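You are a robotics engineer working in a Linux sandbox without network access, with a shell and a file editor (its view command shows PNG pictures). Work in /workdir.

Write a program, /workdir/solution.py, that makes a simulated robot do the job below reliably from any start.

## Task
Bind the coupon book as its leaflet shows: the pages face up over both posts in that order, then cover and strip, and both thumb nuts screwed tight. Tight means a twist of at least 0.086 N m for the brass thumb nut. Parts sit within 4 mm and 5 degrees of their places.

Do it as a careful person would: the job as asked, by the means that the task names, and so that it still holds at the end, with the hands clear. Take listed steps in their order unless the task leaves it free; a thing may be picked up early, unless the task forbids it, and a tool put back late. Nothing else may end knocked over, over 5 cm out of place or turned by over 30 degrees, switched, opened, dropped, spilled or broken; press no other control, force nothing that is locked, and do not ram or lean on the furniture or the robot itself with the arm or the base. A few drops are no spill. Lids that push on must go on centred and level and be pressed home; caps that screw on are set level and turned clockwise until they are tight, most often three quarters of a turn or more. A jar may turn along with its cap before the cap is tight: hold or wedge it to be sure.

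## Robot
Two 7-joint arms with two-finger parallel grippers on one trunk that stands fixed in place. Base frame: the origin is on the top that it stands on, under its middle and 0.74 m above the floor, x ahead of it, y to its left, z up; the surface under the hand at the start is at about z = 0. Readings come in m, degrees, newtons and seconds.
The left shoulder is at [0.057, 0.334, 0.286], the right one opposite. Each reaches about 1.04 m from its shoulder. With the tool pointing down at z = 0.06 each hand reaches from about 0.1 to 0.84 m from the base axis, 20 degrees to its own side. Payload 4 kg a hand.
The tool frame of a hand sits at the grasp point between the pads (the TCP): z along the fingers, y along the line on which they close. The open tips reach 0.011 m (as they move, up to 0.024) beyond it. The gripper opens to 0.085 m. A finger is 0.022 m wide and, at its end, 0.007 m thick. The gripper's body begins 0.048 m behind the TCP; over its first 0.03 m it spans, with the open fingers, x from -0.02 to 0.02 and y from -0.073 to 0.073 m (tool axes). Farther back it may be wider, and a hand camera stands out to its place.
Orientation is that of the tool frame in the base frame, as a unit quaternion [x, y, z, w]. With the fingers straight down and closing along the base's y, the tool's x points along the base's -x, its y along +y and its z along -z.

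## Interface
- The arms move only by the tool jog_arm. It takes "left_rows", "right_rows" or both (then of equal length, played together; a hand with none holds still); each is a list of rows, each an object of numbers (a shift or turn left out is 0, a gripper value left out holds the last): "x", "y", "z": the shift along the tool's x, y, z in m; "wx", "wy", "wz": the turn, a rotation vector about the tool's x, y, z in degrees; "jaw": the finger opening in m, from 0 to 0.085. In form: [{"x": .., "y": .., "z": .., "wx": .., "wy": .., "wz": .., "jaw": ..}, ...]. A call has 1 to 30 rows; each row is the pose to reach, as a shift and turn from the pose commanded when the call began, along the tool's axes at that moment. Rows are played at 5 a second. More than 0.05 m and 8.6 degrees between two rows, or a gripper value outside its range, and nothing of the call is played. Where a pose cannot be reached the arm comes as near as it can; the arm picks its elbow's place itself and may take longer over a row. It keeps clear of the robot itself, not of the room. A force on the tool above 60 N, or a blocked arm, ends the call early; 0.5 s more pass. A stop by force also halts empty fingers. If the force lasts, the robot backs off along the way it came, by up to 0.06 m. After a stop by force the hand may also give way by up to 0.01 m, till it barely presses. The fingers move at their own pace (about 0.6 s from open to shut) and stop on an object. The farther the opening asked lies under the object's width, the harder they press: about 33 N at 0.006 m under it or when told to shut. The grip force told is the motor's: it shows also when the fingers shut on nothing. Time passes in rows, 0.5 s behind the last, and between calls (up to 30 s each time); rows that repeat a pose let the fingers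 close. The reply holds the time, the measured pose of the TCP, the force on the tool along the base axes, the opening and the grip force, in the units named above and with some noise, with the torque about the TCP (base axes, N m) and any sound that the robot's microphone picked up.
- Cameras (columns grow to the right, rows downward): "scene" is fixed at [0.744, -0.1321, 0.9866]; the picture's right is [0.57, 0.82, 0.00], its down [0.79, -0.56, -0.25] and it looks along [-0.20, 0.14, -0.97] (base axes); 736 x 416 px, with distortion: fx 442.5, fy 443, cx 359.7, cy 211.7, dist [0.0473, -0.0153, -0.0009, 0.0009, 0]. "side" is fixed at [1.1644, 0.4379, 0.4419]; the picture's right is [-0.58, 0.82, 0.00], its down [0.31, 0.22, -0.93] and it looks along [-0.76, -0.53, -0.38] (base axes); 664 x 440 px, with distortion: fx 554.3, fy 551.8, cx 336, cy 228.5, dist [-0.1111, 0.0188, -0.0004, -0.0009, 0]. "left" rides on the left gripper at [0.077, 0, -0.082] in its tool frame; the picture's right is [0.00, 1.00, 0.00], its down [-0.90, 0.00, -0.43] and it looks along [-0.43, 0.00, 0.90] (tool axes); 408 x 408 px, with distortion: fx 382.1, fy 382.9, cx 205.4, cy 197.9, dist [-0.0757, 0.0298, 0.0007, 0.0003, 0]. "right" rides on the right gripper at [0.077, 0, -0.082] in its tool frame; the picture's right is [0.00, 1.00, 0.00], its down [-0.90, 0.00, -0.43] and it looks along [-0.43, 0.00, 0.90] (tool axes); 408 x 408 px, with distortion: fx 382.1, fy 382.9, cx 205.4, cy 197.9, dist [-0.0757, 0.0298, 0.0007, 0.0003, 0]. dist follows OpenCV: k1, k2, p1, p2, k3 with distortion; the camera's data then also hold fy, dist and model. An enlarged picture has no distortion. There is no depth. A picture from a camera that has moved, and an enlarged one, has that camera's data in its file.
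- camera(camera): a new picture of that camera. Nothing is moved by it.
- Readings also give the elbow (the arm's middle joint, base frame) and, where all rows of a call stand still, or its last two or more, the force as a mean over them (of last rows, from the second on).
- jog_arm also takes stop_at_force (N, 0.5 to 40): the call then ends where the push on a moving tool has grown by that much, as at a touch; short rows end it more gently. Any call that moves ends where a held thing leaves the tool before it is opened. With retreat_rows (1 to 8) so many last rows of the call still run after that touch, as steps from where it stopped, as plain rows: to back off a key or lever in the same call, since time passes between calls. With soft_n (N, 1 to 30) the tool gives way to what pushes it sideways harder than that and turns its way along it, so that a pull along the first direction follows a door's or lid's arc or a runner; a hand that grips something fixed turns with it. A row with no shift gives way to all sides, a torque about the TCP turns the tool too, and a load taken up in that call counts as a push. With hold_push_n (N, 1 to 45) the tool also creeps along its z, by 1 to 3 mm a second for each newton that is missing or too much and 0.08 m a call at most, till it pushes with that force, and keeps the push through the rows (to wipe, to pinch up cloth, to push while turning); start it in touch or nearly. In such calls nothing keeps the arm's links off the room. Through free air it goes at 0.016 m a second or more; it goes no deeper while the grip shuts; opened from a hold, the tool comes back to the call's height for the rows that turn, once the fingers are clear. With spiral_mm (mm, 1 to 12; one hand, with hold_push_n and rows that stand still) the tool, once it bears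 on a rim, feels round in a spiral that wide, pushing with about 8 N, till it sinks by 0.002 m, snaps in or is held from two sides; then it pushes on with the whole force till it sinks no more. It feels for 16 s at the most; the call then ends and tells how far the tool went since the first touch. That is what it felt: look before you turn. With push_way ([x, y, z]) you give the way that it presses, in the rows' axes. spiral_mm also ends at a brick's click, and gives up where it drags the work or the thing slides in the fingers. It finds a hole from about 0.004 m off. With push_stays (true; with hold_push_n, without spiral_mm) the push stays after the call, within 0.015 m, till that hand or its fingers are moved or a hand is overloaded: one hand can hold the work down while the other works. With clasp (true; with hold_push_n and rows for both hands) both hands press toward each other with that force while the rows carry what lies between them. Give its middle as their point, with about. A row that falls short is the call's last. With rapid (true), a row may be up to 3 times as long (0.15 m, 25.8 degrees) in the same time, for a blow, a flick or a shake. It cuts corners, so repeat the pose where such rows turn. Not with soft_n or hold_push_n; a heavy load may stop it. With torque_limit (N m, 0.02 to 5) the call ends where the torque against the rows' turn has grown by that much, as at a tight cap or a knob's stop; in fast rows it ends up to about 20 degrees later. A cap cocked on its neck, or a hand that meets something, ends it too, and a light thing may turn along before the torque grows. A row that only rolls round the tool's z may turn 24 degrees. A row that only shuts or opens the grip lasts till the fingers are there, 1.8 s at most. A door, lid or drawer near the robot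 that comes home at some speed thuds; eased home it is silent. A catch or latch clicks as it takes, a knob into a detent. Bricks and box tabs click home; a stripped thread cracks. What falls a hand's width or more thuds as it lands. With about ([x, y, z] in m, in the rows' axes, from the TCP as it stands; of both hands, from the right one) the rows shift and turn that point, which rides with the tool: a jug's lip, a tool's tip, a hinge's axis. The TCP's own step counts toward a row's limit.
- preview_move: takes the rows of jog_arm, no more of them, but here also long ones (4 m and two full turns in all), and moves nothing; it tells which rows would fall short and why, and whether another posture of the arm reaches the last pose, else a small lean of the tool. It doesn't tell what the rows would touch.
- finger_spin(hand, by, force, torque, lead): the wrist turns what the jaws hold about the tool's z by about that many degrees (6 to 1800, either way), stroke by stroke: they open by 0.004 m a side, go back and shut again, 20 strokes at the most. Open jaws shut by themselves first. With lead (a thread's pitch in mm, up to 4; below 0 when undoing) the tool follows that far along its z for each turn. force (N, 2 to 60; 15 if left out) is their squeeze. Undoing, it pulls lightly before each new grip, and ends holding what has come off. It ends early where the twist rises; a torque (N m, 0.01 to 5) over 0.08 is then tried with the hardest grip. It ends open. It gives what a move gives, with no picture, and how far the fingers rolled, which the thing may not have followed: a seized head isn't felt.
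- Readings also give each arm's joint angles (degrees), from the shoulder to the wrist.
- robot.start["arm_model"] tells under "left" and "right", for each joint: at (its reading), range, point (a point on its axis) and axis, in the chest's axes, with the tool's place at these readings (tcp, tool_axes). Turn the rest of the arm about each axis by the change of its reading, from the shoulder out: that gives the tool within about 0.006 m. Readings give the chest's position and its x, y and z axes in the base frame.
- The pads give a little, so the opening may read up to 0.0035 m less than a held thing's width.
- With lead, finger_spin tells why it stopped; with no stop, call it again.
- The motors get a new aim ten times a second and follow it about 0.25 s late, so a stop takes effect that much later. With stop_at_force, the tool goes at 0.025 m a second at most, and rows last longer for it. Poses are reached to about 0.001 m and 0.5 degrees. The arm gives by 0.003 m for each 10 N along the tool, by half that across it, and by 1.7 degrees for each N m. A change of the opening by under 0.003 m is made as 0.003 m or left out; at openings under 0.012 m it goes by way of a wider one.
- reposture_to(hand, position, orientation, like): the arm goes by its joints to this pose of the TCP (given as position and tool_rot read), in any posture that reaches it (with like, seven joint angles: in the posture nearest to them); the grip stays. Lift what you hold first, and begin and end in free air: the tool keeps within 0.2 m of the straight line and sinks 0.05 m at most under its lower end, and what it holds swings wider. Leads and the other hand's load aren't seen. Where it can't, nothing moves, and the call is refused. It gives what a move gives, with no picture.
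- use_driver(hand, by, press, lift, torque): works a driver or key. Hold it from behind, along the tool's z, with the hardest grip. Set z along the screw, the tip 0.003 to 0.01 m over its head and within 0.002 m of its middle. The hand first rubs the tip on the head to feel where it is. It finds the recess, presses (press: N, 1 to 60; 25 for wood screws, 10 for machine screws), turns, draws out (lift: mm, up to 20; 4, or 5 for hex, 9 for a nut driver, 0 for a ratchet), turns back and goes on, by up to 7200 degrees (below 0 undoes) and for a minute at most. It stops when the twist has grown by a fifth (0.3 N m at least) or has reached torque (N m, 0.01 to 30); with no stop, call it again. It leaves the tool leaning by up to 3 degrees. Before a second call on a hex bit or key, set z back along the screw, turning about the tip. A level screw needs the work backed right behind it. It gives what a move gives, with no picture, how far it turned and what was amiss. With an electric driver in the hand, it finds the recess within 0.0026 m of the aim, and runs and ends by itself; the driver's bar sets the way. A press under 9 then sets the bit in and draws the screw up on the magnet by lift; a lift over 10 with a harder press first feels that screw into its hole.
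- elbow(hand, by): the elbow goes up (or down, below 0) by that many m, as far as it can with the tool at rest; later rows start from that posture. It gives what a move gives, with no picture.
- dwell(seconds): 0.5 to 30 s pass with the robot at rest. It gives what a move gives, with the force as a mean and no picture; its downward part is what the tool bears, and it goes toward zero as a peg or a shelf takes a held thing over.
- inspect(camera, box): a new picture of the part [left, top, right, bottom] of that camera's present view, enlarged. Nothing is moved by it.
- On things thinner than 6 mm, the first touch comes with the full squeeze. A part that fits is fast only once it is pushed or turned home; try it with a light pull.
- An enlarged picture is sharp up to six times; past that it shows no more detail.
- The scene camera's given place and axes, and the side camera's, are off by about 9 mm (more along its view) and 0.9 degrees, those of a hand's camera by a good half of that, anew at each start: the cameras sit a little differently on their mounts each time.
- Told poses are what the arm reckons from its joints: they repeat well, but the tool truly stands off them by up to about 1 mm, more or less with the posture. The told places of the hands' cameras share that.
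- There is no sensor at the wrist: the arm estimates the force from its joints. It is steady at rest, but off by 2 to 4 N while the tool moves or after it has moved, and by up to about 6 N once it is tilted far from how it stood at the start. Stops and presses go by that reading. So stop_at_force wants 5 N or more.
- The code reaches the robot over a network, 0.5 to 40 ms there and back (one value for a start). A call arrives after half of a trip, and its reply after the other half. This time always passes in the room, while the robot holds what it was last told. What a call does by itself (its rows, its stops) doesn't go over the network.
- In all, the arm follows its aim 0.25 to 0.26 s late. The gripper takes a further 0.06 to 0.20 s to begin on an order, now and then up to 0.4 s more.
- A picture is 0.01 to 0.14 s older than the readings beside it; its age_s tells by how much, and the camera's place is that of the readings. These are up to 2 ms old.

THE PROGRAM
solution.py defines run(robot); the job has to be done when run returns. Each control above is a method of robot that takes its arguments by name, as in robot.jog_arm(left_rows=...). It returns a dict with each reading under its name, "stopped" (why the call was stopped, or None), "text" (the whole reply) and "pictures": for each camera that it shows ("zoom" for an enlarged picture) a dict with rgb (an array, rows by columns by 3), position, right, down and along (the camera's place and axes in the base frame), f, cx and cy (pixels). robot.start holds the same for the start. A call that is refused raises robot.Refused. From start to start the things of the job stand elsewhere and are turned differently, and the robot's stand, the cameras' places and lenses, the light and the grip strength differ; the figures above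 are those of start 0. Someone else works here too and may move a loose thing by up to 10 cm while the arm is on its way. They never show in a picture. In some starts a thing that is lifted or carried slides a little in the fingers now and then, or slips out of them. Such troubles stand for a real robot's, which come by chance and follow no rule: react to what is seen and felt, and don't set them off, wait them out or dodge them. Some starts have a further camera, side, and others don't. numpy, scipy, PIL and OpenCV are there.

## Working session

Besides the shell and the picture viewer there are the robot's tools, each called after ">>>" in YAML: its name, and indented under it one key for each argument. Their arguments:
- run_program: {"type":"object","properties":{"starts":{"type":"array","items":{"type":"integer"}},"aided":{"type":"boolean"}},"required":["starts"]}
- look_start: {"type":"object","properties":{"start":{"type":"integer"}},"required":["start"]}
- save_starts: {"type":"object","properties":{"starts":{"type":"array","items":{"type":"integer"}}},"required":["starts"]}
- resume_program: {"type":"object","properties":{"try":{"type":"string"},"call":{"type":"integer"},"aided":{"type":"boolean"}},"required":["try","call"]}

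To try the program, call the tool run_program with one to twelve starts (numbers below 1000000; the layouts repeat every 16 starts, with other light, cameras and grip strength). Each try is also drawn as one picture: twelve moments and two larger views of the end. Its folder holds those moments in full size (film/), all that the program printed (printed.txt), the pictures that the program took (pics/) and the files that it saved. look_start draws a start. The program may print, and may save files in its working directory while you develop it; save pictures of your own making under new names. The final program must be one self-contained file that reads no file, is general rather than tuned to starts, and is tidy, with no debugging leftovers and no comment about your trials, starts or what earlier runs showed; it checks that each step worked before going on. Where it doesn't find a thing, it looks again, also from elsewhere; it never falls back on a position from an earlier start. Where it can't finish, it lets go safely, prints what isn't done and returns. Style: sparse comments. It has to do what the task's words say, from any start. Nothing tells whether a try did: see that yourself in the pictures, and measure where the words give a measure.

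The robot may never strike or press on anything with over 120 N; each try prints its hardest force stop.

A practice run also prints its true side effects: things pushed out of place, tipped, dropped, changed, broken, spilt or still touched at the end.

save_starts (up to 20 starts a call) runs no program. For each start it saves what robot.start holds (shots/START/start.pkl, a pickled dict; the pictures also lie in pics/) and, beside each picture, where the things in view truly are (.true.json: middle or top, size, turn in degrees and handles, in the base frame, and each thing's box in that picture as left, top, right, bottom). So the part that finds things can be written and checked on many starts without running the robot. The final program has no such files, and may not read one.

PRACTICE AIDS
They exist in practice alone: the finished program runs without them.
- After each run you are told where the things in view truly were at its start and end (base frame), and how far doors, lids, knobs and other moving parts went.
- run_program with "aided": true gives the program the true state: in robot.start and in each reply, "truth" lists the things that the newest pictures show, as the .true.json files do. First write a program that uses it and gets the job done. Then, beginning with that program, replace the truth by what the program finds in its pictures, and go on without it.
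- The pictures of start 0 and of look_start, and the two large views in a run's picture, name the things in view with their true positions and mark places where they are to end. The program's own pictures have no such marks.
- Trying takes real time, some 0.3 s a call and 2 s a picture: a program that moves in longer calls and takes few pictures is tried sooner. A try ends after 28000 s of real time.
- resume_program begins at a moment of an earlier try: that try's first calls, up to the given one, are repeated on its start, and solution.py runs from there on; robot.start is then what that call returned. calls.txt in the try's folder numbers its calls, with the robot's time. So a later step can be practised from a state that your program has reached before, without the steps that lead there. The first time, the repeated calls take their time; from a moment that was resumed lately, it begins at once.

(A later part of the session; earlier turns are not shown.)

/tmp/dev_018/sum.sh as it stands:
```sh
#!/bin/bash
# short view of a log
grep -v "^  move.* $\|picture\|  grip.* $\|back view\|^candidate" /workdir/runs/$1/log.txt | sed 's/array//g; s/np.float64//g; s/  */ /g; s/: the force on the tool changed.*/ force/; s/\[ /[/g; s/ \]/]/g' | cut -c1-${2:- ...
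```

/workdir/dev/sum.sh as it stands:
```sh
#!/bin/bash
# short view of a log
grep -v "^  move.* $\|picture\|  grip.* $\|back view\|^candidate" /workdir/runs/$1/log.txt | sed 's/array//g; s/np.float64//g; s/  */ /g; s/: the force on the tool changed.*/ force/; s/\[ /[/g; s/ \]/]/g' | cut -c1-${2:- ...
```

```bash
cd /workdir; sed -n 296,480p dev/p3_task.py
```

```text
    def measure_sheet(self, hand, part, guess, span):
        for _ in range(2):
            self.travel(hand, self.hover(hand, guess[:2, 3], 0.13, heading(guess)), jaw=0.085)
            view = hand.look()
            T = self.fit_sheet(part, view, guess[:2, 3], 0.11)
            if T is None or apart(T[:2, 3], guess[:2, 3]) < 0.035:
                return T
            guess = T
        return T

    def measure_small(self, hand, part, guess, span):
        yaw = heading(self.book)
        size, stray = (0.1, 0.02) if part is STRIP else (0.07, 0.013)
        self.travel(hand, self.hover(hand, guess[:2, 3] - 0.025 * self.book[:2, 0], 0.12, yaw), jaw=0.085)
        wide = hand.look()
        seen = [(score, self.onto_book(wide, T))
                for score, T in wide.spot(part, guess[:2, 3], span, 0.014, self.workspace, count=4)]
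        note('small', part.name, [(round(s, 2), T[:3, 3] * 1000) for s, T in seen])  # dev
        seen.sort(key=lambda pair: 3 * apart(pair[1][:2, 3], guess[:2, 3]) - pair[0])
        for _, rough in seen[:3 if self.by_post(guess, 0.06) else 2]:
            views, centres = [], []
            for side in (-40, 40):
                view = self.look_from(hand, rough[:3, 3], yaw + side, size)
                for _, spotted in view.spot(part, rough[:2, 3], stray, rough[2, 3]):
                    views.append(view)
                    centres.append(spotted[:3, 3])
            T = fit_small(part, views, centres, heading(spotted)) if len(views) == 2 else None
            if T is not None and part is STRIP:
                return T
            if T is not None and not self.by_post(T, 4 * MM):
                return self.open_end_down(hand, T, views)
        return None

    def onto_book(self, view, T):
        """Where a small part that is seen at T lies, if the book is under it."""
        high = view.slide(T, self.stack + 5 * MM)
        return high if BACK.box(*apply(inverse(self.book), high[:3, 3])[:2]) else T

    def by_post(self, T, reach):
        return min(apart(T[:2, 3], post) for post in apply(self.book, BACK.holes)) < reach

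    def look_from(self, hand, point, yaw, size):
        """A close picture of point, with the camera out toward yaw."""
        goal = upright(point, max(CARRY, point[2] + 0.05), yaw) @ shift(-0.01)
        self.travel(hand, self.hover(hand, goal[:2, 3], goal[2, 3], yaw))
        return hand.look(point, size)

    def open_end_down(self, hand, T, views):
        """Turn the nut's frame so that its bore lies on the -z side."""
        if lean(T) < 45:
            shades = [bore_shade(view, T) for view in views]
            note('shade top', shades)  # dev
            return T @ FLIP if min(shades) < 0.6 else T
        ends = sorted((T, T @ FLIP), key=lambda end: hand.strain(upright(T[:2, 3], 0, heading(end, 2))))
        shades = []
        for end in ends:
            view = self.look_from(hand, T[:3, 3] + 0.02 * end[:3, 2], heading(end, 2), 0.08)
            shades.append(bore_shade(view, fit(NUT, end, [view], reaches=(1.5, 1, 0.7), slack=(1, 1, 1, 3, 3, 3))[0]))
            note('shade end', shades)  # dev
            if shades[-1] < 0.5:
                break
        return ends[int(np.argmin(shades))] @ FLIP

    # ---- picking up

    def grasps(self, part, T):
        """Tool poses for taking the part, each with the cost of not being the plain grasp."""
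        if part is NUT and lean(T) < 20:
            tips = T[2, 3] - 3 * MM
            return [(upright(T[:2, 3], tips + tip_reach(0.015), yaw) @ shift(x * MM), abs(x) / 8)
                    for yaw in heading(self.book) + np.arange(0, 360, 15) for x in (0, -2, 2, -4, 4, -6, 6)]
        if part is NUT:
            yaws = [heading(T, 2)] if lean(T) < 160 else heading(self.book) + np.arange(0, 360, 30)
            tips = T[2, 3] - 5 * MM
            return [(upright(T[:2, 3], tips + tip_reach(0.015), yaw) @ shift(x * MM), abs(x - 5) / 8)
                    for yaw in yaws for x in (5, 3, 1, -1)]
        reach = tip_reach(WIDTH)
        if part is STRIP and lean(T) < 15:
            return [(T @ turn('z', yaw) @ FLIP @ shift(x * MM, 0, 2.5 * MM - reach), abs(x) / 8)
                    for yaw in (0, 180) for x in (0, -3, 3, -6, 6)]
        if part is STRIP:
            yaws = [yaw for yaw in heading(T, 1) + np.array([-90, 90])
                    if lean(T) > 75 or abs(wrap(yaw - heading(T, 2))) < 90]
            return [(upright(T[:2, 3], T[2, 3] - 4.5 * MM + reach, yaw) @ shift(x * MM), abs(x - 3) / 8)
                    for yaw in yaws for x in (3, 0, 6, -3, -6)]
        options = [(T @ shift(x * MM, 0, part.thick / 2 + reach - depth * MM) @ FLIP, abs(x - 46) / 20 + (7.5 - depth) / 4)
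                   for x in (46, 40, 32, 22) for depth in (7.5, 5)]
        # A sheet that lies flat is only caught by the corners of the pads.
        options += [(T @ shift(x * MM, 0, -part.thick / 2 - 0.5 * MM) @ FLIP @ turn('y', tip)
                     @ shift(np.sign(tip) * 11 * MM, 0, -reach), 1.5 + abs(x - 48) / 20 + (tip < 0) / 4)
                    for x in (48, 38, 25, 10) for tip in (17, -15)]
        return options

    def pick(self, hand, part, T, attempt):
        """Take the part and lift it. Gives its pose in the tool's frame, or None."""
        opening = part.width + 11 * MM

        def cost(option):
            G, extra = option
            room = self.clearance(G, (part.width, opening), T[:2, 3])
            return hand.strain(G) + extra + 2 * ramp(-room, -4 * MM, 0) + 6 * ramp(-room, -1 * MM, 4 * MM)

        options = sorted(((cost(option), option[0]) for option in self.grasps(part, T)), key=lambda pair: pair[0])
        options = [G for price, G in options if price < options[0][0] + 2]
        G = options[2 * (attempt // 2) % len(options)]
        note('grasp', part.name, G[:3, 3] * 1000, heading(G), lean(G @ FLIP), 'room', self.clearance(G, (part.width, opening), T[:2, 3]) * 1000, 'roll', hand.roll(G), 'of', len(options))  # dev
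        back_off = (22 if part in SMALL else 16) * MM
        if not self.travel(hand, G @ shift(z=-back_off), jaw=opening):
            return None
        seen, met = fit(part, T, [hand.look_at(part, T)], reaches=(2, 1.5, 1, 0.7), slack=(1.5, 1.5, 1.5, 2, 2, 2))
        note('still there', (seen - T)[:3, 3] * 1000, met)  # dev
        if met < 0.35 and attempt % 3 < 2:
            return None
        if met > 0.6:
            G, T = (shift(*(seen - T)[:2, 3]) @ pose for pose in (G, T))
        hand.anchor()
        # The open fingers are shorter: go as deep as they will be when shut, to feel the ground.
        growth = tip_reach(part.width) - tip_reach(opening)
        if hand.feel(G @ shift(z=3 * MM - back_off), G @ shift(z=growth)):
            hand.move(G)
        else:
            short = -apply(inverse(G), hand.pose[:3, 3])[2] + growth
            note('touched early', short * 1000)  # dev
            if short > 4 * MM:
                hand.move(G @ shift(z=-back_off - 10 * MM))
                return None
            hand.move(G @ shift(z=-short))
        hand.grip(part.width - (4 if part is NUT else 3) * MM)
        if not hand.holds(part.width):
            self.let_go(hand, opening)
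            return None
        held = inverse(hand.pose) @ T
        held[1, 3] = 0
        self.carried = hand, part, held
        hand.move(raised(hand.aim, 15 * MM), step=8 * MM)
        return held if hand.holds(part.width) else None

    def let_go(self, hand, opening):
        hand.grip(opening)
        hand.move(hand.aim @ shift(z=-25 * MM), step=12 * MM)

    def held_pose(self, hand, part, held, views):
        """How the part lies in the fingers now: its pose in the tool's frame, or None."""
        if not hand.holds(part.width):
            return None
        slack = (3, 1, 1.5, 3, 3, 3) if part in SMALL else (6, 2, 6, 3, 8, 3)
        best, most = None, 0.4
        for tip, x, z in itertools.product((0, -12, 12), (0, -4, 4, -9, 9), (0, 3, -3)):
            start = shift(x * MM, 0, z * MM) @ shift(*held[:3, 3]) @ turn('y', tip) @ shift(*-held[:3, 3]) @ held
            T, met = fit(part, hand.pose @ start, views, reaches=(3, 2, 1.5, 1, 0.7, 0.5), slack=slack)
            worth = met - 0.02 * np.hypot(x, z) - 0.005 * abs(tip)
            if worth > most:
                best, most = T, worth
            if met > 0.72 and best is T:
                break
        if best is None:
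            return None
        best = inverse(hand.pose) @ best
        if part is NUT:
            # The fingers hide its sides, so its distance can't be seen.
            sight = best[:3, 3] - apply(inverse(hand.pose), views[0].pose[:3, 3])
            best[:3, 3] += sight * (held[2, 3] - best[2, 3]) / sight[2]
        note('held', part.name, best[:3, 3] * 1000, np.degrees(untwist(best @ FLIP)[3:]), most, (x, z, tip), 'was', held[:3, 3] * 1000)  # dev
        return best

    def lay_down(self, hand, part, held, tip=0.0):
        """Put the held part back, or on a free spot of the board with the hand tipped so far. Gives the spot."""
        width = part.width
        spots = [(x, y) for x in (-0.13, -0.11, -0.15) for y in (0, 0.03, -0.03)] if part in SMALL else []
        spots += [(x, hand.side * y) for x in (-0.08, 0.0) for y in (-0.31, 0.31)]
        options = [(0, self.homes[part] @ inverse(held), self.homes[part][:3, 3])] if part in self.homes else []
        for x, y in spots:
            spot = apply(self.book, [x, y, 0])
            room = min([apart(spot, xy) for xy in self.loose if apart(xy, hand.pose[:2, 3]) > 20 * MM] + [0.06])
            for yaw in heading(self.book) + (np.arange(0, 360, 30) if tip else np.zeros(1)):
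                G = upright(spot, 0, yaw) @ turn('y', tip)
                G = shift(*(spot - apply(G, held[:3, 3]))[:2]) @ G
                G = raised(G, BOARD_TOP + 2 * MM - fingertips(G, width)[:, 2].min())
                room_hand = self.clearance(G, (width, width + 11 * MM), hand.pose[:2, 3])
                # Tipped outward the wrist would straighten, and tipped inward reach its end.
                wrist = tip / 60 * abs(abs(wrap(yaw - hand.bearing(G))) - 105) / 30
                crowding = 8 * ramp(-room_hand, -7 * MM, 0) + 4 * ramp(-room, -0.06, -0.03)
                options.append((hand.strain(G) + wrist + crowding, G, spot))
        options.sort(key=lambda option: option[0])
```

```bash
cd /workdir; cat dev/p1_vision.py
```

```text
"""Bind the coupon book: pages, cover and strip over the two posts, then both thumb nuts."""
import itertools

import cv2
import numpy as np
from scipy.optimize import least_squares
from scipy.spatial.transform import Rotation

MM = 0.001
BOARD_TOP, JIG_TOP, BATTEN_TOP = 9 * MM, 13 * MM, 18 * MM
WIDTH, HOLE_Y, HOLE_X = 56 * MM, 19 * MM, 60 * MM
POST_HEIGHT, POST_RADIUS, POST_THREAD, POST_TAPER, POST_FLAT = 36 * MM, 2.5 * MM, 7.5 * MM, 1.2 * MM, 1.5 * MM
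NUT_RADIUS, NUT_HEIGHT, NUT_BODY = 7.5 * MM, 12 * MM, 11.4 * MM


# ---------------------------------------------------------------- poses

def shift(x=0.0, y=0.0, z=0.0):
    T = np.eye(4)
    T[:3, 3] = x, y, z
    return T


def turn(axis, degrees):
    T = np.eye(4)
    T[:3, :3] = Rotation.from_euler(axis, degrees, degrees=True).as_matrix()
    return T


def twist(v):
    T = shift(*v[:3])
    T[:3, :3] = cv2.Rodrigues(np.asarray(v[3:], float))[0]
    return T


def untwist(T):
    return np.r_[T[:3, 3], Rotation.from_matrix(T[:3, :3]).as_rotvec()]


def inverse(T):
    return np.linalg.inv(T)


def apply(T, points):
    return np.asarray(points, float) @ T[:3, :3].T + T[:3, 3]


def level(xy, z, yaw):
    return shift(xy[0], xy[1], z) @ turn('z', yaw)


def heading(T, axis=0):
    return np.degrees(np.arctan2(T[1, axis], T[0, axis]))


def lean(T):
    return np.degrees(np.arccos(np.clip(T[2, 2], -1, 1)))


def wrap(degrees):
    return (degrees + 180) % 360 - 180


def apart(a, b):
    return float(np.hypot(a[0] - b[0], a[1] - b[1]))


def ramp(x, low, high):
    return np.clip((x - low) / (high - low), 0, 1)


# ---------------------------------------------------------------- parts

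def circle(x, y, radius, count):
    t = np.arange(count) * 2 * np.pi / count
    return np.c_[x + radius * np.cos(t), y + radius * np.sin(t)]


def rectangle(length, width, spacing, corner=3.5 * MM):
    """Points along the straight sides, with their outward normals."""
    points, normals = [], []
    for normal, half, side in (((1, 0), length, width), ((0, 1), width, length)):
        along = np.linspace(corner - side / 2, side / 2 - corner, int(side / spacing))
        for n in np.array(normal) * [[1], [-1]]:
            points.append(n * half / 2 + along[:, None] * n[::-1])
            normals.append(np.tile(n, (len(along), 1)))
    return np.vstack(points), np.vstack(normals).astype(float)


def at_height(points, z):
    return np.c_[points, np.full(len(points), z)]


def heart(count=40):
    t = (np.arange(count) + 0.5) * 2 * np.pi / count
    up = 13 * np.cos(t) - 5 * np.cos(2 * t) - 2 * np.cos(3 * t) - np.cos(4 * t)
    return np.c_[11.6 + 1.05 * up, 16.8 * np.sin(t) ** 3] * MM


def outline(hull, eye, count):
    """Points and tangents of a convex body's outline, running the same way round from any side."""
    sight = eye - hull.mean(0)
    across = np.linalg.svd(sight[None])[2][1:]
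    across[1] = np.cross(across[0], sight) / np.linalg.norm(sight)
    rays = hull - eye
    flat = rays @ across.T / -(rays @ sight)[:, None]
    loop = hull[cv2.convexHull(flat.astype(np.float32), returnPoints=False)[:, 0]]
    loop = np.vstack([loop, loop[:1]])
    run = np.r_[0, np.cumsum(np.linalg.norm(np.diff(loop, axis=0) @ across.T, axis=1))]
    at = np.linspace(0, run[-1], count, endpoint=False)
    points = np.column_stack([np.interp(at, run, loop[:, k]) for k in range(3)])
    return points, np.roll(points, -1, 0) - np.roll(points, 1, 0)


def tone(hsv, hue, spread, saturation):
    near = np.exp(-(wrap(hsv[..., 0] - hue) / spread) ** 4)
    return near * ramp(hsv[..., 1], 0.55 * saturation, saturation) * ramp(hsv[..., 2], 0.03, 0.1)


class Plate:
    """A flat part with two holes. Its frame: x toward the holes' end, z out of its face."""
    signed, width = False, WIDTH

    def __init__(self, name, colour, length=140 * MM, thick=2 * MM, hole_x=HOLE_X, hole=2.9 * MM, mark=None):
        self.name, self.colour, self.mark = name, colour, mark
        self.length, self.thick = length, thick
        self.holes = np.array([[hole_x, -HOLE_Y, 0], [hole_x, HOLE_Y, 0]])
        self.rim, self.normal = rectangle(length, WIDTH, 2 * MM if length < WIDTH else 4 * MM)
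        for centre in self.holes if hole else ():
            self.rim = np.vstack([self.rim, circle(*centre[:2], hole, 12)])
            self.normal = np.vstack([self.normal, -circle(0, 0, 1, 12)])
        self.outer = np.arange(len(self.rim)) < len(self.rim) - (24 if hole else 0)

    def channels(self, view):
        return view.rgb

    def edges(self, eye, pixel):
        """Points and tangents of the edges that show cleanly from the eye."""
        face = np.sign(eye[2]) * self.thick / 2
        facing = ((eye[:2] - self.rim) * self.normal).sum(1)
        wall = self.thick * facing / np.linalg.norm(eye) / pixel
        near, far = (wall < 0.5) | (wall > 3.5), (wall > 3.5) & self.outer
        if abs(eye[2]) < 0.15 * np.linalg.norm(eye):
            near = far
        tangent = self.normal[:, ::-1] * [-1, 1]
        points = [at_height(self.rim[near], face), at_height(self.rim[far], -face)]
        tangents = [tangent[near], tangent[far]]
        if self.mark is not None:
            points.append(at_height(self.mark, face))
            tangents.append(np.roll(self.mark, -1, 0) - np.roll(self.mark, 1, 0))
        return np.vstack(points), at_height(np.vstack(tangents), 0)

    def box(self, x, y, grow=0.0):
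        return (abs(x) < self.length / 2 + grow) & (abs(y) < WIDTH / 2 + grow)

    def margin(self, x, y):
        return self.box(x, y, 9 * MM) & ~self.box(x, y)


class Page(Plate):
    reach, cell, yaws, enough = 85 * MM, 2.5 * MM, range(0, 360, 6), 0.5

    def __init__(self, name, *colour):
        super().__init__(name, colour, mark=circle(17.7 * MM, 0, 18.7 * MM, 30))

    def tests(self, x, y):
        r = np.hypot(x - 17.7 * MM, y)
        body, disc = self.box(x, y) & (r > 20 * MM), (r > 12 * MM) & (r < 17.5 * MM)
        yield (0, body, 0.75), (0, disc, -0.3), (1, disc, 0.25), (0, self.margin(x, y), -0.7)

    def layers(self, hsv):
        own = tone(hsv, *self.colour)
        return [own, 1 - ramp(hsv[..., 1], 0.15, 0.35)]


class Cover(Plate):
    reach, cell, yaws, enough = 85 * MM, 2.5 * MM, range(0, 360, 6), 0.5

    def __init__(self):
        super().__init__('cover', None, thick=3 * MM, mark=heart())

    def tests(self, x, y):
        r = np.hypot(x - 11.5 * MM, y)
        body = self.box(x, y) & (r > 20 * MM)
        yield (0, r < 11 * MM, 0.5), (0, body, -1.0), (1, body, 0.25), (2, body, 1.2), (2, self.margin(x, y), -1.2)

    def layers(self, hsv):
        pale = 1 - ramp(hsv[..., 1], 0.2, 0.4)
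        return [tone(hsv, 355, 22, 0.45), pale, np.log(hsv[..., 2] * (1 - hsv[..., 1]) + 0.02).clip(-1.0, 0) * 0.6]


class Back(Plate):
    reach, cell, yaws, enough = 85 * MM, 2.5 * MM, range(0, 180, 6), 0.5

    def __init__(self):
        super().__init__('back', (36, 12, 0.45), thick=3 * MM, hole=0)
        # The corners lie in the jig's blocks.
        free = (abs(self.rim[:, 0]) < 50 * MM) | (abs(self.rim[:, 1]) < 12 * MM)
        self.rim, self.normal = self.rim[free], self.normal[free]

    def edges(self, eye, pixel):
        return at_height(self.rim, self.thick / 2), at_height(self.normal[:, ::-1] * [-1, 1], 0)

    def tests(self, x, y):
        yield (0, self.box(x, y), 0.6), (0, (abs(x) < 36 * MM) & (abs(y) < 18 * MM), 0.4), (0, self.margin(x, y), -0.8)

    def layers(self, hsv):
        return [tone(hsv, *self.colour)]


class Posts(Back):
    """The bare back with its posts, or the threaded ends of some posts alone."""

    def __init__(self, ends=None):
        super().__init__()
        self.bare, top = ends is None, POST_HEIGHT - self.thick / 2
        self.tips = self.holes[[0, 1] if self.bare else ends] + [0, 0, top]
        self.foot = self.thick / 2 if self.bare else top - POST_THREAD
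        profile = ((POST_RADIUS, self.foot), (POST_RADIUS, top - POST_TAPER), (POST_FLAT, top))
        self.hulls = [np.vstack([at_height(circle(x, y, r, 24), z) for r, z in profile]) for x, y, _ in self.tips]

    def edges(self, eye, pixel):
        pairs = [outline(hull, eye, 40) for hull in self.hulls]
        pairs += [(hull[-24::2], np.roll(hull[-24::2], -1, 0) - np.roll(hull[-24::2], 1, 0)) for hull in self.hulls]
        pairs += [super().edges(eye, pixel)] * self.bare
        points, tangents = (np.vstack(half) for half in zip(*pairs))
        real = self.bare | (points[:, 2] > self.foot + 0.1 * MM)
        return points[real], tangents[real]


class Strip(Plate):
    reach, cell, yaws, enough = 38 * MM, 1.25 * MM, range(0, 180, 10), 0.3

    def __init__(self):
        super().__init__('strip', None, length=16 * MM, thick=8 * MM, hole_x=0.0)

    def channels(self, view):
        return 18 * np.sqrt(view.rgb + 4)

    def tests(self, x, y):
        body = (abs(x) < 4 * MM) & (abs(y) < 25 * MM)
        yield (0, body, 1.0), (0, (abs(x) > 10 * MM) & (abs(x) < 16 * MM) & (abs(y) < 25 * MM), -1.0)
        for end in (-y, y):
            yield (0, body, 0.5), (0, body & (end > 15 * MM), 0.5), (0, (abs(x) < 4 * MM) & (end > 32 * MM), -1.0)

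    def layers(self, hsv):
        red, green, _ = np.moveaxis(cv2.cvtColor(hsv, cv2.COLOR_HSV2RGB) + 0.03, -1, 0)
        redness = np.clip(2.5 * np.log(red / green), 0, 1.3)
        return [redness * (1 - 0.3 * np.log(2 * green)).clip(0.9, 1.7)]


class Nut:
    """A knurled cap nut. Its frame: z toward the closed end."""
    name, signed, thick, width = 'nut', True, NUT_HEIGHT, 2 * NUT_RADIUS
    reach, cell, yaws, enough = 17 * MM, 1.25 * MM, [0], 0.15
    holes = np.zeros((1, 3))

    def __init__(self):
        profile = ((6.45 * MM, NUT_BODY / 2), (7.4 * MM, NUT_BODY / 2 - MM))
        self.hull = np.vstack([at_height(circle(0, 0, r, 48), end * z) for r, z in profile for end in (-1, 1)])

    def channels(self, view):
        green, blue = view.rgb[..., 1], view.rgb[..., 2]
        return (200 * (green - blue) / (green + blue + 12))[..., None]

    def edges(self, eye, pixel):
        return outline(self.hull, eye, 48)

    def tests(self, x, y):
        r = np.hypot(x, y)
        yield (0, r < 8 * MM, 1.0), (0, (r > 11 * MM) & (r < 16 * MM), -1.0)

    def layers(self, hsv):
        yellow = hsv[..., 1] * np.exp(-(wrap(hsv[..., 0] - 45) / 26) ** 4)
        return [ramp(yellow, 0.15, 0.8) * ramp(hsv[..., 2], 0.03, 0.12)]


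# Bottom to top, as the leaflet has them: name, hue, its spread, least saturation.
PAGES = [Page('purple page', 287, 42, 0.25), Page('blue page', 216, 22, 0.28), Page('teal page', 172, 24, 0.25),
         Page('green page', 108, 34, 0.27), Page('yellow page', 56, 14, 0.3), Page('orange page', 29, 13, 0.5),
         Page('red page', 359, 14, 0.5)]
COVER, BACK, STRIP, NUT = Cover(), Back(), Strip(), Nut()
SMALL = (STRIP, NUT)


# ---------------------------------------------------------------- seeing

def tip_reach(jaw):
    """How far the fingertips stand beyond the TCP at this opening."""
    return np.sqrt(0.0568 ** 2 - (jaw / 2 - 0.0053) ** 2) - 0.0319


def balanced(rgb):
    """Take out the colour cast, going by the grey things in the picture."""
    pixels = rgb[::4, ::4].reshape(-1, 3)
    top = pixels.max(1)
    grey = pixels[(top > 70) & (top < 245) & (pixels.min(1) > 0.74 * top)]
    if len(grey) < 0.03 * len(pixels):
        return rgb
    cast = np.median(grey / grey.mean(1, keepdims=True), axis=0)
    blown = ramp(rgb.max(2, keepdims=True), 225, 252)
    return (rgb * (blown + (1 - blown) * cast.min() / cast)).astype(np.float32)


class View:
    """An undistorted picture. mount is the hand camera's correction, shared by all its views."""

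    def __init__(self, picture, mount=None, tool=None, jaw=None):
        self.rgb = balanced(cv2.GaussianBlur(picture['rgb'].astype(np.float32), (0, 0), 0.7))
        self.f, self.centre = picture['f'], np.array([picture['cx'], picture['cy']])
        self.told = shift(*picture['position'])
        self.told[:3, :3] = np.column_stack([picture[k] for k in ('right', 'down', 'along')])
        self.mount = np.zeros(6) if mount is None else mount
        self.tool, self.jaw, self.cache = tool, jaw, {}

    @property
    def pose(self):
        return self.told @ twist(self.mount)

    def project(self, points):
        q = apply(inverse(self.pose), points)
        return self.centre + self.f * q[..., :2] / np.maximum(q[..., 2:], 1e-3)

    def slide(self, T, z):
        """The pose moved along the camera's ray to the height z."""
        ray = T[:3, 3] - self.pose[:3, 3]
        return shift(*(ray * (z - T[2, 3]) / ray[2])) @ T

    def sample(self, image, pixels):
        pixels = pixels.astype(np.float32)
        values = cv2.remap(image, pixels[..., 0], pixels[..., 1], cv2.INTER_LINEAR, borderMode=cv2.BORDER_REPLICATE)
        return values.reshape(*pixels.shape[:2], -1)

    def framed(self, pixels, margin=0.0):
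        return ((pixels >= margin) & (pixels <= np.array(self.rgb.shape[1::-1]) - 1 - margin)).all(-1)

    def behind_fingers(self, points):
        if self.tool is None:
            return np.zeros(len(points), bool)
        to_tool = inverse(self.tool)
        eye = apply(to_tool, self.pose[:3, 3])
        x, y, z = (eye + np.linspace(0.3, 1, 30)[:, None, None] * (apply(to_tool, points) - eye)).T
        return ((abs(x) < 13 * MM) & (abs(y) > self.jaw / 2 - 1.5 * MM) & (z < tip_reach(self.jaw) + 2 * MM)).any(1)

    def match(self, part, T, reach):
        """Pair the part's edge points with the strongest picture edge across each, within reach."""
        eye = apply(inverse(T), self.pose[:3, 3])
        pixel = np.linalg.norm(eye) / self.f
        points, tangents = part.edges(eye, pixel)
        world = apply(T, points)
        uv = self.project(world)
        along = self.project(apply(T, points + 0.001 * tangents)) - uv
        normal = along[:, ::-1] * [1, -1] / (np.linalg.norm(along, axis=1, keepdims=True) + 1e-12)
        keep = self.framed(uv, 4) & ~self.behind_fingers(world)
        if keep.sum() < 8:
            return None
        points, uv, normal = points[keep], uv[keep], normal[keep]
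        if part.name not in self.cache:
            self.cache[part.name] = np.ascontiguousarray(part.channels(self))
        span = max(2, round(reach / pixel))
        steps = np.arange(-span - 2, span + 2.1, 0.5)
        line = uv[:, None] + steps[:, None] * normal[:, None]
        side = normal[:, None, ::-1] * [1, -1]
        profile = sum(self.sample(self.cache[part.name], line + k * side) for k in (-1.5, 0, 1.5)) / 3
        change = profile[:, 4:] - profile[:, :-4]
        slope = -change[..., 0] if part.signed else np.linalg.norm(change, axis=2)
        steps, mid = steps[3:-3], slope[:, 1:-1]
        peak = (mid >= slope[:, :-2]) & (mid > slope[:, 2:]) & (mid > 0)
        worth = np.where(peak, np.sqrt(abs(mid)) * np.exp(-0.5 * (steps / span) ** 2), 0)
        rows, best = np.arange(len(uv)), worth.argmax(1)
        a, b, c = (slope[rows, best + k] for k in range(3))
        offset = steps[best] + 0.25 * np.clip((a - c) / np.minimum(a - 2 * b + c, -1e-6), -1, 1)
        weight = np.where(peak[rows, best], ramp(b, 5, 22), 0)
        return points, uv + offset[:, None] * normal, normal * pixel, weight

    def spot(self, part, centre, span, z, allowed=None, count=1, cell=None):
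        """Best colour matches of the part, lying level at height z: a list of (score, pose).

        The score is that of the part's weakest test; a test weighs the means of (layer, region, weight).
        """
        cell = cell or part.cell
        half = int((span + part.reach) / cell)
        x, y = np.meshgrid(*[np.arange(-half, half + 1) * cell] * 2)
        ground = np.stack([x + centre[0], y + centre[1], np.full_like(x, z)], -1)
        pixels = self.project(ground)
        hsv = cv2.cvtColor(self.sample(self.rgb, pixels) / 255, cv2.COLOR_RGB2HSV)
        layers = [layer.astype(np.float32) for layer in part.layers(hsv)]
        size = int(part.reach / cell)
        kx, ky = np.meshgrid(*[np.arange(-size, size + 1) * cell] * 2)
        score, yaws = np.full(x.shape, -9.0), np.zeros(x.shape)
        for yaw in part.yaws:
            c, s = np.cos(np.radians(yaw)), np.sin(np.radians(yaw))
            total = np.inf
            for test in part.tests(c * kx + s * ky, c * ky - s * kx):
                kernels = {}
                for layer, region, weight in test:
                    kernels[layer] = kernels.get(layer, 0) + weight * region / region.sum()
                total = np.minimum(total, sum(cv2.filter2D(layers[k], -1, kernels[k]) for k in kernels))
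            yaws[total > score] = yaw
            score = np.maximum(score, total)
        score[(np.maximum(abs(x), abs(y)) > span) | ~self.framed(pixels)] = -9
        if allowed is not None:
            score[~allowed(ground)] = -9
        found = []
        for _ in range(count):
            at = np.unravel_index(score.argmax(), score.shape)
            if score[at] > part.enough:
                found.append((score[at], level(ground[at], z, yaws[at])))
            score[np.hypot(x - x[at], y - y[at]) < 0.8 * part.reach] = -9
        return found


def fit(part, T, views, reaches=(4, 3, 2, 1, 0.7), slack=(10, 10, 10, 6, 6, 15), calibrate=False):
    """Lay the part's edges on the pictures. Gives its pose and the share of the edges that were met.

    reaches are in mm; slack is the pose's doubt along and about the part's axes (mm, degrees).
    With calibrate, the views' common camera mount is fitted as well.
    """
    doubt = np.array(slack) * np.repeat([MM, np.pi / 180], 3)
    x, mount = np.zeros(6), views[0].mount
    if calibrate:
        x, doubt = np.r_[x, mount], np.r_[doubt, [6 * MM] * 3, [0.012] * 3]

    def misfit(x, matches):
        if calibrate:
            mount[:] = x[6:]
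        P = T @ twist(x[:6])
        return np.concatenate([((view.project(apply(P, m[0])) - m[1]) * m[2]).sum(1) for view, m in matches])

    for reach in np.array(reaches) * MM:
        matches = [(view, view.match(part, T @ twist(x[:6]), reach)) for view in views]
        matches = [pair for pair in matches if pair[1] is not None]
        if not matches:
            return T, 0.0
        weight = np.concatenate([m[3] for _, m in matches])
        error = misfit(x, matches)
        jacobian = np.column_stack([(misfit(x + step, matches) - error) / 1e-5 for step in np.eye(len(x)) * 1e-5])
        step = np.zeros(len(x))
        for scale in (0.6 * reach, 0.4 * reach, 0.25 * reach, 0.25 * reach):
            w = weight / (1 + ((error + jacobian @ step) / scale) ** 2) ** 2 / (2 * scale) ** 2
            step = -np.linalg.solve(jacobian.T @ (w[:, None] * jacobian) + np.diag(doubt ** -2.0),
                                    jacobian.T @ (w * error) + x / doubt ** 2)
        x = x + step
        error = misfit(x, matches)
    return T @ twist(x[:6]), float(np.mean(weight * np.exp(-(error / (0.4 * MM)) ** 2)))
```

```bash
cd /workdir; cat dev/p2_hand.py dev/p9_dev.py dev/load.py dev/tile.py; ls runs
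```

```text
# ---------------------------------------------------------------- moving

FLIP = turn('x', 180)
HIGH = 0.36


def upright(xy, z, yaw):
    """The tool pointing down, its camera standing out toward yaw."""
    return level(xy, z, yaw) @ FLIP


def raised(T, dz):
    return shift(z=dz) @ T


def fingertips(T, jaw):
    """The corners of both fingertips."""
    return apply(T, [[x, side * (jaw / 2 + y), tip_reach(jaw)] for x in (-11 * MM, 0, 11 * MM)
                     for y in (0, 7 * MM) for side in (-1, 1)])


class Hand:
    def __init__(self, robot, name):
        self.robot, self.name, self.side = robot, name, 1 if name == 'left' else -1
        self.shoulder = np.array([0.057, 0.334 * self.side])
        self.rest = upright((0.36, 0.47 * self.side), HIGH + 0.02, 180 + 20 * self.side)
        self.lens = robot.start['pictures'][name]
        self.mount, self.book, self.parked, self.misses = np.zeros(6), None, False, 0
        self.read(robot.start)
        self.aim = self.pose

    def read(self, reply):
        self.reply = reply
        self.pose = shift(*reply[self.name + '_position'])
        self.pose[:3, :3] = Rotation.from_quat(reply[self.name + '_tool_rot']).as_matrix()
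        self.jaw, self.squeeze = reply[self.name + '_grip_width'], reply[self.name + '_gripper_force']
        return reply

    def call(self, control, **arguments):
        """A control that leaves the tool where it pleases."""
        reply = self.read(getattr(self.robot, control)(hand=self.name, **arguments))
        self.aim = self.pose
        return reply

    def bearing(self, T):
        return np.degrees(np.arctan2(*(T[:2, 3] - self.shoulder)[::-1]))

    def roll(self, T):
        """The wrist's roll at this pose, counted so that it never passes the joint's end."""
        return (self.side * (self.bearing(T) + 90 - heading(T, 1)) + 150) % 360 - 150

    def strain(self, T):
        """How awkward the pose is: below 1 is easy."""
        reach = apart(T[:2, 3], self.shoulder)
        return abs(self.roll(T) - 15) / 170 + 3 * ramp(abs(self.roll(T) - 30), 150, 180) + 5 * ramp(reach, 0.68, 0.74)

    def way(self, start, goal, step):
        """Poses from start to goal, easing in and out."""
        spin = self.bearing(goal) - self.bearing(start) - self.side * (self.roll(goal) - self.roll(start))
        if abs(wrap(spin)) < 3:
            spin = wrap(spin)
        tilt = untwist(inverse(turn('z', spin) @ start) @ goal)[3:]
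        line = goal[:3, 3] - start[:3, 3]
        rows = max(np.linalg.norm(line) / step, (abs(spin) + np.degrees(np.linalg.norm(tilt))) / 8)
        sizes = np.r_[0.3, 0.7, np.ones(int(np.ceil(rows)) - 1), 0.6, 0.25] if rows > 1 else np.ones(1)
        poses = []
        for share in np.cumsum(sizes) / sizes.sum():
            T = turn('z', share * spin) @ start @ twist(np.r_[0, 0, 0, share * tilt])
            T[:3, 3] = start[:3, 3] + share * line
            poses.append(T)
        return poses

    def path(self, goals, step):
        poses = [self.aim]
        for goal in goals:
            poses += self.way(poses[-1], goal, step)
        return poses[1:]

    def rows(self, poses, jaw=None):
        rows = []
        for T in poses:
            v = untwist(inverse(self.aim) @ T)
            rows.append(dict(zip(('x', 'y', 'z', 'wx', 'wy', 'wz'), map(float, np.r_[v[:3], np.degrees(v[3:])]))))
            if jaw is not None:
                rows[-1]['jaw'] = float(jaw)
        return rows

    def move(self, *goals, jaw=None, step=40 * MM, **options):
        """Go through the goals. False if the arm was stopped or fell short."""
        poses = self.path(goals, step)
        while poses:
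            count = 1
            while count < min(30, len(poses)) and np.linalg.norm(untwist(inverse(self.aim) @ poses[count])[3:]) < 2.9:
                count += 1
            batch, poses = poses[:count], poses[count:]
            reply = self.read(self.robot.jog_arm(**{self.name + '_rows': self.rows(batch, jaw)}, **options))
            miss = untwist(inverse(self.pose) @ batch[-1])
            note('  move', self.name, batch[-1][:3, 3] * 1000, 'miss', miss[:3] * 1000, np.degrees(miss[3:]), 'F', reply[self.name + '_force'], 'jaw', self.jaw, self.squeeze, 'q', np.round(reply[self.name + '_joint angles']), reply['time_s'], reply['stopped'] or '')  # dev
            if reply['stopped'] or np.linalg.norm(miss[:3]) > 8 * MM or np.linalg.norm(miss[3:]) > 0.05:
                self.aim = self.pose
                return False
            self.aim = batch[-1]
        return True

    def folded(self):
        """Whether the wrist is bent the way that leaves it little roll."""
        return self.reply[self.name + '_joint angles'][5] > 0

    def wound(self):
        """The wrist's roll now, with the full turns that the last joint tells of."""
        roll = self.roll(self.pose)
        return roll + 360 * round((self.reply[self.name + '_joint angles'][6] + 58 - roll) / 360)

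    def unwind(self, roll):
        left = self.side * (roll - self.wound())
        while abs(left) > 5:
            part = float(np.clip(left, -140, 140))
            rows = [{'wz': float(angle)} for angle in np.linspace(0, part, int(abs(part) / 20) + 2)[1:]]
            self.read(self.robot.jog_arm(**{self.name + '_rows': rows}))
            self.aim, left = self.aim @ turn('z', part), left - part

    def reaches(self, *goals):
        poses = self.path(goals, 80 * MM)
        reply = self.robot.preview_move(**{self.name + '_rows': self.rows(poses[::-int(np.ceil(len(poses) / 30))][::-1])})
        note('  preview', reply['text'])  # dev
        return 'fall short' not in reply['text']

    def feel(self, *goals, force=6, step=3 * MM):
        """A slow move that ends at a touch. True if nothing was in the way."""
        return self.move(*goals, step=step, stop_at_force=force)

    def wait(self, seconds=0.5):
        self.read(self.robot.dwell(seconds=seconds))

    def anchor(self):
        """Count the next move from where the tool truly is, which takes out what it fell short by."""
        self.aim = shift(*(self.pose[:3, 3] - self.aim[:3, 3])) @ self.aim

    def grip(self, jaw):
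        self.read(self.robot.jog_arm(**{self.name + '_rows': [{'jaw': float(jaw)}]}))
        note('  grip', jaw, '->', self.jaw, self.squeeze, self.reply[self.name + '_force'], self.reply['stopped'] or '')  # dev

    def holds(self, width):
        return self.squeeze > 5 and width - 3.5 * MM < self.jaw < width + 3 * MM

    def lift(self, z):
        if self.aim[2, 3] < z:
            self.move(raised(self.aim, z - self.aim[2, 3]), step=25 * MM)

    def look(self, point=None, size=None, settled=False):
        """A picture from the hand, enlarged to about size around point if that is given."""
        if not settled:
            self.wait()
        height, width = self.lens['rgb'].shape[:2]
        box = [0, 0, width, height]
        if point is not None:
            camera = self.pose @ shift(0.077, 0, -0.082) @ turn('y', -25.5) @ turn('z', 90) @ twist(self.mount)
            box = zoom_box(self.lens, apply(inverse(camera), point), size)
        picture = self.robot.inspect(camera=self.name, box=box)['pictures']['zoom']
        keep_picture(self, picture)  # dev
        return View(picture, self.mount, self.pose, self.jaw)

    def look_at(self, part, T, size=None):
        return self.look(T[:3, 3], size or part.width + 0.035) if part in SMALL else self.look()


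def zoom_box(lens, point, size):
    """The picture's part that shows size around a point, which is given in the camera's frame."""
    height, width = lens['rgb'].shape[:2]
    half = min(max(lens['f'] * size / 2 / point[2], 36), height / 2)
    u = np.clip(lens['cx'] + lens['f'] * point[0] / point[2], half, width - half)
    v = np.clip(lens['cy'] + lens['f'] * point[1] / point[2], half, height - half)
    return [int(u - half), int(v - half), int(u + half), int(v + half)]


import pickle as _pk
np.set_printoptions(precision=2, suppress=True, linewidth=250)
_LOG = open('log.txt', 'w'); _N = [0]
def note(*a):
    print(*[round(float(x), 3) if isinstance(x, (float, np.floating)) else x for x in a], file=_LOG, flush=True)
def keep_picture(hand, picture):
    _N[0] += 1
    note('  picture', _N[0])
    _pk.dump(dict({k: v for k, v in picture.items() if k != 'rgb'}, hand=hand and (hand.name, hand.mount.copy(), hand.pose, hand.jaw)), open(f'v{_N[0]:03d}.pkl', 'wb'))
    cv2.imwrite(f'v{_N[0]:03d}.png', picture['rgb'][:, :, ::-1])
import pickle, cv2, numpy as np
exec(open('/workdir/dev/p1_vision.py').read()); exec(open('/workdir/dev/p2_hand.py').read())
def note(*a): print(*[round(float(x), 3) if isinstance(x, (float, np.floating)) else x for x in a])
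exec(open('/workdir/dev/p3_task.py').read())
np.set_printoptions(precision=2, suppress=True, linewidth=250)
def load(run, n, mount=None):
    p = pickle.load(open(f'/workdir/runs/{run}/v{n:03d}.pkl', 'rb'))
    p['rgb'] = cv2.imread(f'/workdir/runs/{run}/v{n:03d}.png')[:, :, ::-1].copy()
    h = p['hand']
    v = View(p, (h[1].copy() if mount is None else mount), h[2], h[3]) if h else View(p)
    v.raw = p['rgb']
    return v
def draw(view, pts, img=None, col=(0,255,0), k=1):
    if img is None: img = cv2.resize(view.raw[:, :, ::-1].copy(), None, fx=k, fy=k, interpolation=cv2.INTER_CUBIC)
    for u in view.project(np.asarray(pts)):
        cv2.circle(img, tuple(int(round(((c + 0.5) * k - 0.5) * 16)) for c in u), 16, col, -1, cv2.LINE_AA, 4)
    return img
def edge_pts(part, view, T):
    eye = apply(inverse(T), view.pose[:3, 3])
    return apply(T, part.edges(eye, np.linalg.norm(eye) / view.f)[0])
def load5(start, name, mount):
    from scipy.spatial.transform import Rotation
    p = pickle.load(open(f'/workdir/runs/005_start{start}/{name}.pkl', 'rb'))
    t = p.get('tool'); tool = None
    if t:
        tool = shift(*t[0]); tool[:3, :3] = t[1]
    v = View(p, mount, tool, t[2] if t else None); v.raw = p['rgb']
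    return v
import sys,cv2,numpy as np
out=sys.argv[1]; cols=int(sys.argv[2]); size=int(sys.argv[3]); ims=[]
for f in sys.argv[4:]:
    im=cv2.imread(f); s=size/max(im.shape[:2]); im=cv2.resize(im,None,fx=s,fy=s,interpolation=cv2.INTER_AREA if s<1 else cv2.INTER_CUBIC)
    cv2.putText(im,f.split('/')[-1][:-4],(4,16),0,0.5,(0,255,0),1); ims.append(im)
H=max(i.shape[0] for i in ims); W=max(i.shape[1] for i in ims)
T=np.zeros((H*((len(ims)+cols-1)//cols),W*cols,3),np.uint8)
for k,i in enumerate(ims): T[k//cols*H:k//cols*H+i.shape[0],k%cols*W:k%cols*W+i.shape[1]]=i
cv2.imwrite(out,T)
002_start1
003_start2
004_start2
004_start4
005_start10
005_start15
005_start4
005_start5
006_start9
007_start9
008_start9
009_start9
010_start9
011_start9
012_start9
013_start0
013_start15
013_start3
014_start3
015_start3
016_start3
017_start15
018_start18
018_start19
018_start20
018_start21
018_start31
019_start17
019_start23
019_start24
019_start28
019_start29
019_start42
```

```bash
cd /workdir; cat runs/019_start24/printed.txt | tail -20; dev/sum.sh 019_start24 190 | grep -v "^sheet\|preview" | head -120
```

```text
Not done: the yellow page would not go over the posts
mount right [1.27 -3.12 0.01] [-0.84 0.21 0.49] [439.41 100.3 10.5] 179.807 0.823
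mount left [-1.6 -6.53 6.03] [-0.38 0.38 0.07] [439.16 100.09 10.5] -179.873 0.822
grasp purple page [344.25 226.69 32.57] 178.116 0.347 room 6.142 roll -18.601 of 10
still there [-0.25 -0.02 0.15] 0.877
grasp purple page [344.03 226.58 32.72] 178.108 0.183 room 5.713 roll -18.626 of 9
still there [-0.25 0.24 -0.17] 0.868
grasp purple page [344.03 226.29 35.38] 178.08 0.435 room 6.97 roll -18.648 of 10
still there [0.14 0.65 -0.27] 0.894
grasp purple page [343.87 226.73 35.19] 178.072 0.328 room 6.692 roll -18.575 of 9
still there [0.21 -0.14 0.08] 0.911
grasp purple page [351.94 226.25 35.19] 178.277 0.067 room 6.995 roll -18.346 of 9
still there [0.32 0.14 -0.03] 0.908
grasp purple page [352.11 225.9 34.98] 178.232 0.417 room 6.97 roll -18.351 of 9
still there [-0.1 0.47 0.12] 0.918
grasp purple page [362.26 226.01 35.17] 177.939 0.283 room 6.98 roll -63.467 of 9
still there [0.02 0.12 0.01] 0.932
seated purple page [0.85 -0.06 2.04 1.02 -0.06 1.7] -0.235 1.785 [0.58 0.54 0.55] True
seated purple page [0.51 -0.17 1.39 0.68 -0.17 1.38] -0.258 1.57 [0.59 0.54 0.53] True
grasp blue page [505.56 -122.11 33.] -177.185 0.219 room 6.977 roll -22.469 of 11
still there [-0.18 -0.11 -0.25] 0.948
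grasp blue page [505.6 -121.61 32.87] -177.436 0.03 room 6.998 roll -22.771 of 11
still there [-0.16 -0.24 -0.26] 0.933
grasp blue page [506.45 -121.32 35.33] -177.659 0.047 room 6.997 roll -22.982 of 11
still there [-0.23 -0.15 0.18] 0.937
seated blue page [1.68 0.65 2.55 1.95 0.65 2.88] -0.429 2.149 [0.52 0.45 0.49] True
seated blue page [1.76 0.51 2.73 2. 0.51 2.86] -0.374 2.079 [0.55 0.47 0.48] True
seated blue page [1.62 0.52 2.62 1.87 0.52 3.01] -0.396 2.219 [0.54 0.51 0.5] True
book None
grasp blue page [409.05 99.04 35.49] -179.862 16.929 room -1.064 roll -33.896 of 7
still there [0.06 -0.1 -0.02] 0.846
grasp blue page [422.53 98.95 35.71] -179.862 17.022 room -0.849 roll -32.847 of 7
still there [-0.31 0.21 0.11] 0.86
held blue page [-34.42 0.37 11.07] [0.47 -16.09 0.06] 0.869 (0, 0, 0) was [-34.73 0. 11.15]
posts [0.19 -0.18 0.37 0.19 -0.18 0.36] 0.874 (0, 0)
held blue page [-34.72 0.3 11.04] [0.62 -15.89 0.02] 0.866 (0, 0, 0) was [-34.42 0.37 11.07]
posts [-0.09 -0.15 0.33 -0.13 -0.15 0.34] 0.861 (0, 0)
held blue page [-34.7 0.38 11.62] [0.54 -13.82 0.09] 0.863 (0, 0, 0) was [-34.72 0.3 11.04]
posts [-0.62 0.15 0.49 -0.64 0.15 0.48] 0.861 (0, 0)
seated blue page [0.23 0.35 0.05 -0.03 0.35 -0.09] 0.392 0.216 [0.85 0.85 0.48] True
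grasp teal page [504.99 318.44 32.9] -177.876 0.128 room 6.993 roll -4.114 of 11
still there [0.15 0.13 -0.1] 0.883
grasp teal page [504.98 318.08 32.76] -177.81 0.464 room 6.947 roll -4.226 of 11
still there [0.03 0.27 0.12] 0.868
grasp teal page [504.98 317.99 35.46] -177.668 0.213 room 6.988 roll -4.378 of 11
still there [-0.08 0.19 -0.09] 0.889
held teal page [-46.09 -0.32 16.61] [-1.55 0.35 0.73] 0.858 (0, 0, 0) was [-45.11 0. 16.8]
posts [-0.26 0.01 0.27 -0.25 0.01 0.28] 0.887 (0, 0)
held teal page [-45.64 -0.32 17.76] [-0.99 1.96 0.5] 0.809 (0, 0, 0) was [-46.09 -0.32 16.61]
sunk 23.391 holes [0.24 0.05]
seated teal page [0.33 -0.6 0.12 0.44 -0.6 0.29] -0.156 0.249 [0.85 0.85 0.56] True
grasp green page [344.36 -22.9 32.72] 177.081 0.187 room 5.247 roll -48.242 of 9
still there [-0.13 0.21 0.12] 0.874
grasp green page [344.59 -22.1 32.64] 176.664 0.221 room 5.096 roll -50.658 of 8
still there [-0.29 -0.15 -0.25] 0.923
grasp green page [344.46 -21.79 35.05] 176.382 0.105 room 5.928 roll -50.981 of 8
still there [0.02 -0.02 -0.16] 0.89
grasp green page [345.37 -21.62 35.23] 175.992 0.21 room 6.615 roll -51.297 of 9
still there [-0.38 0.08 -0.18] 0.908
grasp green page [353.17 -21.83 35.45] 175.914 0.169 room 6.989 roll -46.142 of 9
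still there [-0.14 -0.13 -0.21] 0.886
grasp green page [353.18 -22.13 35.27] 175.913 0.323 room 6.982 roll -46.163 of 9
still there [0.28 0.46 0.13] 0.87
grasp green page [363.39 -22.31 35.34] 175.816 0.04 room 6.997 roll -45.123 of 9
still there [-0.09 0.21 0.04] 0.889
grasp green page [363.55 -21.65 35.3] 175.542 0.377 room 6.973 roll -49.995 of 9
still there [0.31 0.04 -0.24] 0.928
grasp green page [342.79 -20.19 40.16] 175.518 16.922 room 6.998 roll -52.14 of 9
still there [-0. -0.12 -0.37] 0.914
grasp green page [339.52 -20.02 34.95] 175.729 0.093 room 1.217 roll -52.29 of 9
still there [-0.23 -0.09 -0.02] 0.899
held green page [-46.26 0.28 15.83] [0.19 0.21 -0.04] 0.884 (0, 0, 0) was [-46.16 0. 16.24]
posts [-0.89 0.16 0.26 -0.81 0.16 0.23] 0.828 (0, 0)
held green page [-46.1 0.09 17.77] [-0.34 3.08 0.12] 0.828 (0, 0, 0) was [-46.26 0.28 15.83]
sunk 21.072 holes [0.05 -0.04]
seated green page [0.43 -0.1 0.41 0.69 -0.1 0.47] -0.388 0.108 [0.81 0.61 0.6] True
grasp yellow page [505.07 227.34 33.29] 177.119 0.154 room 6.997 roll -10.509 of 11
still there [0.1 0.28 -0.26] 0.913
grasp yellow page [503.78 228.96 33.04] 177.352 0.212 room 6.989 roll -10.582 of 11
still there [0.14 0.4 -0.17] 0.914
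grasp yellow page [504.37 229.26 35.14] 177.003 0.227 room 6.985 roll -10.18 of 11
still there [0.02 0.4 0.16] 0.924
grasp yellow page [502.84 228.94 35.19] 177.134 0.179 room 6.991 roll -10.393 of 11
still there [0.23 0.27 0.16] 0.914
grasp yellow page [509.01 228.61 35.41] 177.207 0.182 room 6.992 roll -10.332 of 11
still there [-0.19 0.29 -0.15] 0.922
grasp yellow page [509.16 229.15 35.26] 177.113 0.176 room 6.995 roll -10.168 of 11
still there [-0.06 0.33 0.12] 0.921
grasp yellow page [517.34 228.88 35.45] 177.065 0.244 room 6.989 roll -9.928 of 11
still there [0.15 0.07 -0.13] 0.913
INJECT drop yellow page [5.84 11.9]
seated yellow page [-1.61 -0.09 -0.55 -1.25 -0.11 -1.68] -0.578 2.299 [0.35 0.35 0.3] True
book None
grasp yellow page [403.42 87.68 58.75] 179.663 11.082 room 2.516 roll -51.294 of 10
still there [-0.05 -0.4 -0.03] 0.952
seated yellow page [-1.27 -1.86 7.86 -0.11 -1.88 8.6] -1.761 1.182 [0.26 0.34 0.47] True
 move right [396.26 100.28 44.65] miss [0.34 0.42 18.85] [-0.11 0. 0.08] F [-2.4, 0.0, -0.1] jaw 0.0 11.6 q [26. 58. -51. 82. -132. -63. -86.] 883.4 stopped in row 7 (right hand) force
seated yellow page [-1.07 -2.11 7.59 0.06 -2.13 8.42] -1.713 1.292 [0.24 0.43 0.45] True
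 move right [396.26 100.28 44.65] miss [0.25 -0.68 18.95] [-0.11 0.34 -0.04] F [-0.2, -0.7, -0.5] jaw 0.0 12.2 q [27. 58. -50. 82. -132. -62. -86.] 889.5 stopped in row 7 (right hand) force
seated yellow page [-1.33 -1.92 7.71 -0.21 -1.94 8.41] -1.699 1.102 [0.24 0.34 0.46] True
 move right [396.26 100.28 44.65] miss [-0.36 -0.22 19.05] [-0. 0. -0.04] F [0.0, -0.2, 1.4] jaw 0.0 11.7 q [26. 58. -50. 82. -133. -62. -86.] 895.1 stopped in row 7 (right hand) force
book None
grasp yellow page [432.02 99.72 48.75] 179.737 7.728 room 13.229 roll -49.426 of 10
still there [0.04 0.05 0.06] 0.948
grasp yellow page [409.95 100.06 41.99] 179.786 14.931 room -0.48 roll -51.18 of 7
still there [-0.29 0.2 0.06] 0.916
grasp yellow page [420.11 100.37 42.23] 179.56 14.863 room -0.093 roll -50.549 of 7
still there [-0.22 0.19 -0.34] 0.911
grasp yellow page [420.45 101.89 42.06] 178.979 14.83 room -0.285 roll -51.217 of 8
still there [0.05 -0.01 -0.24] 0.906
```

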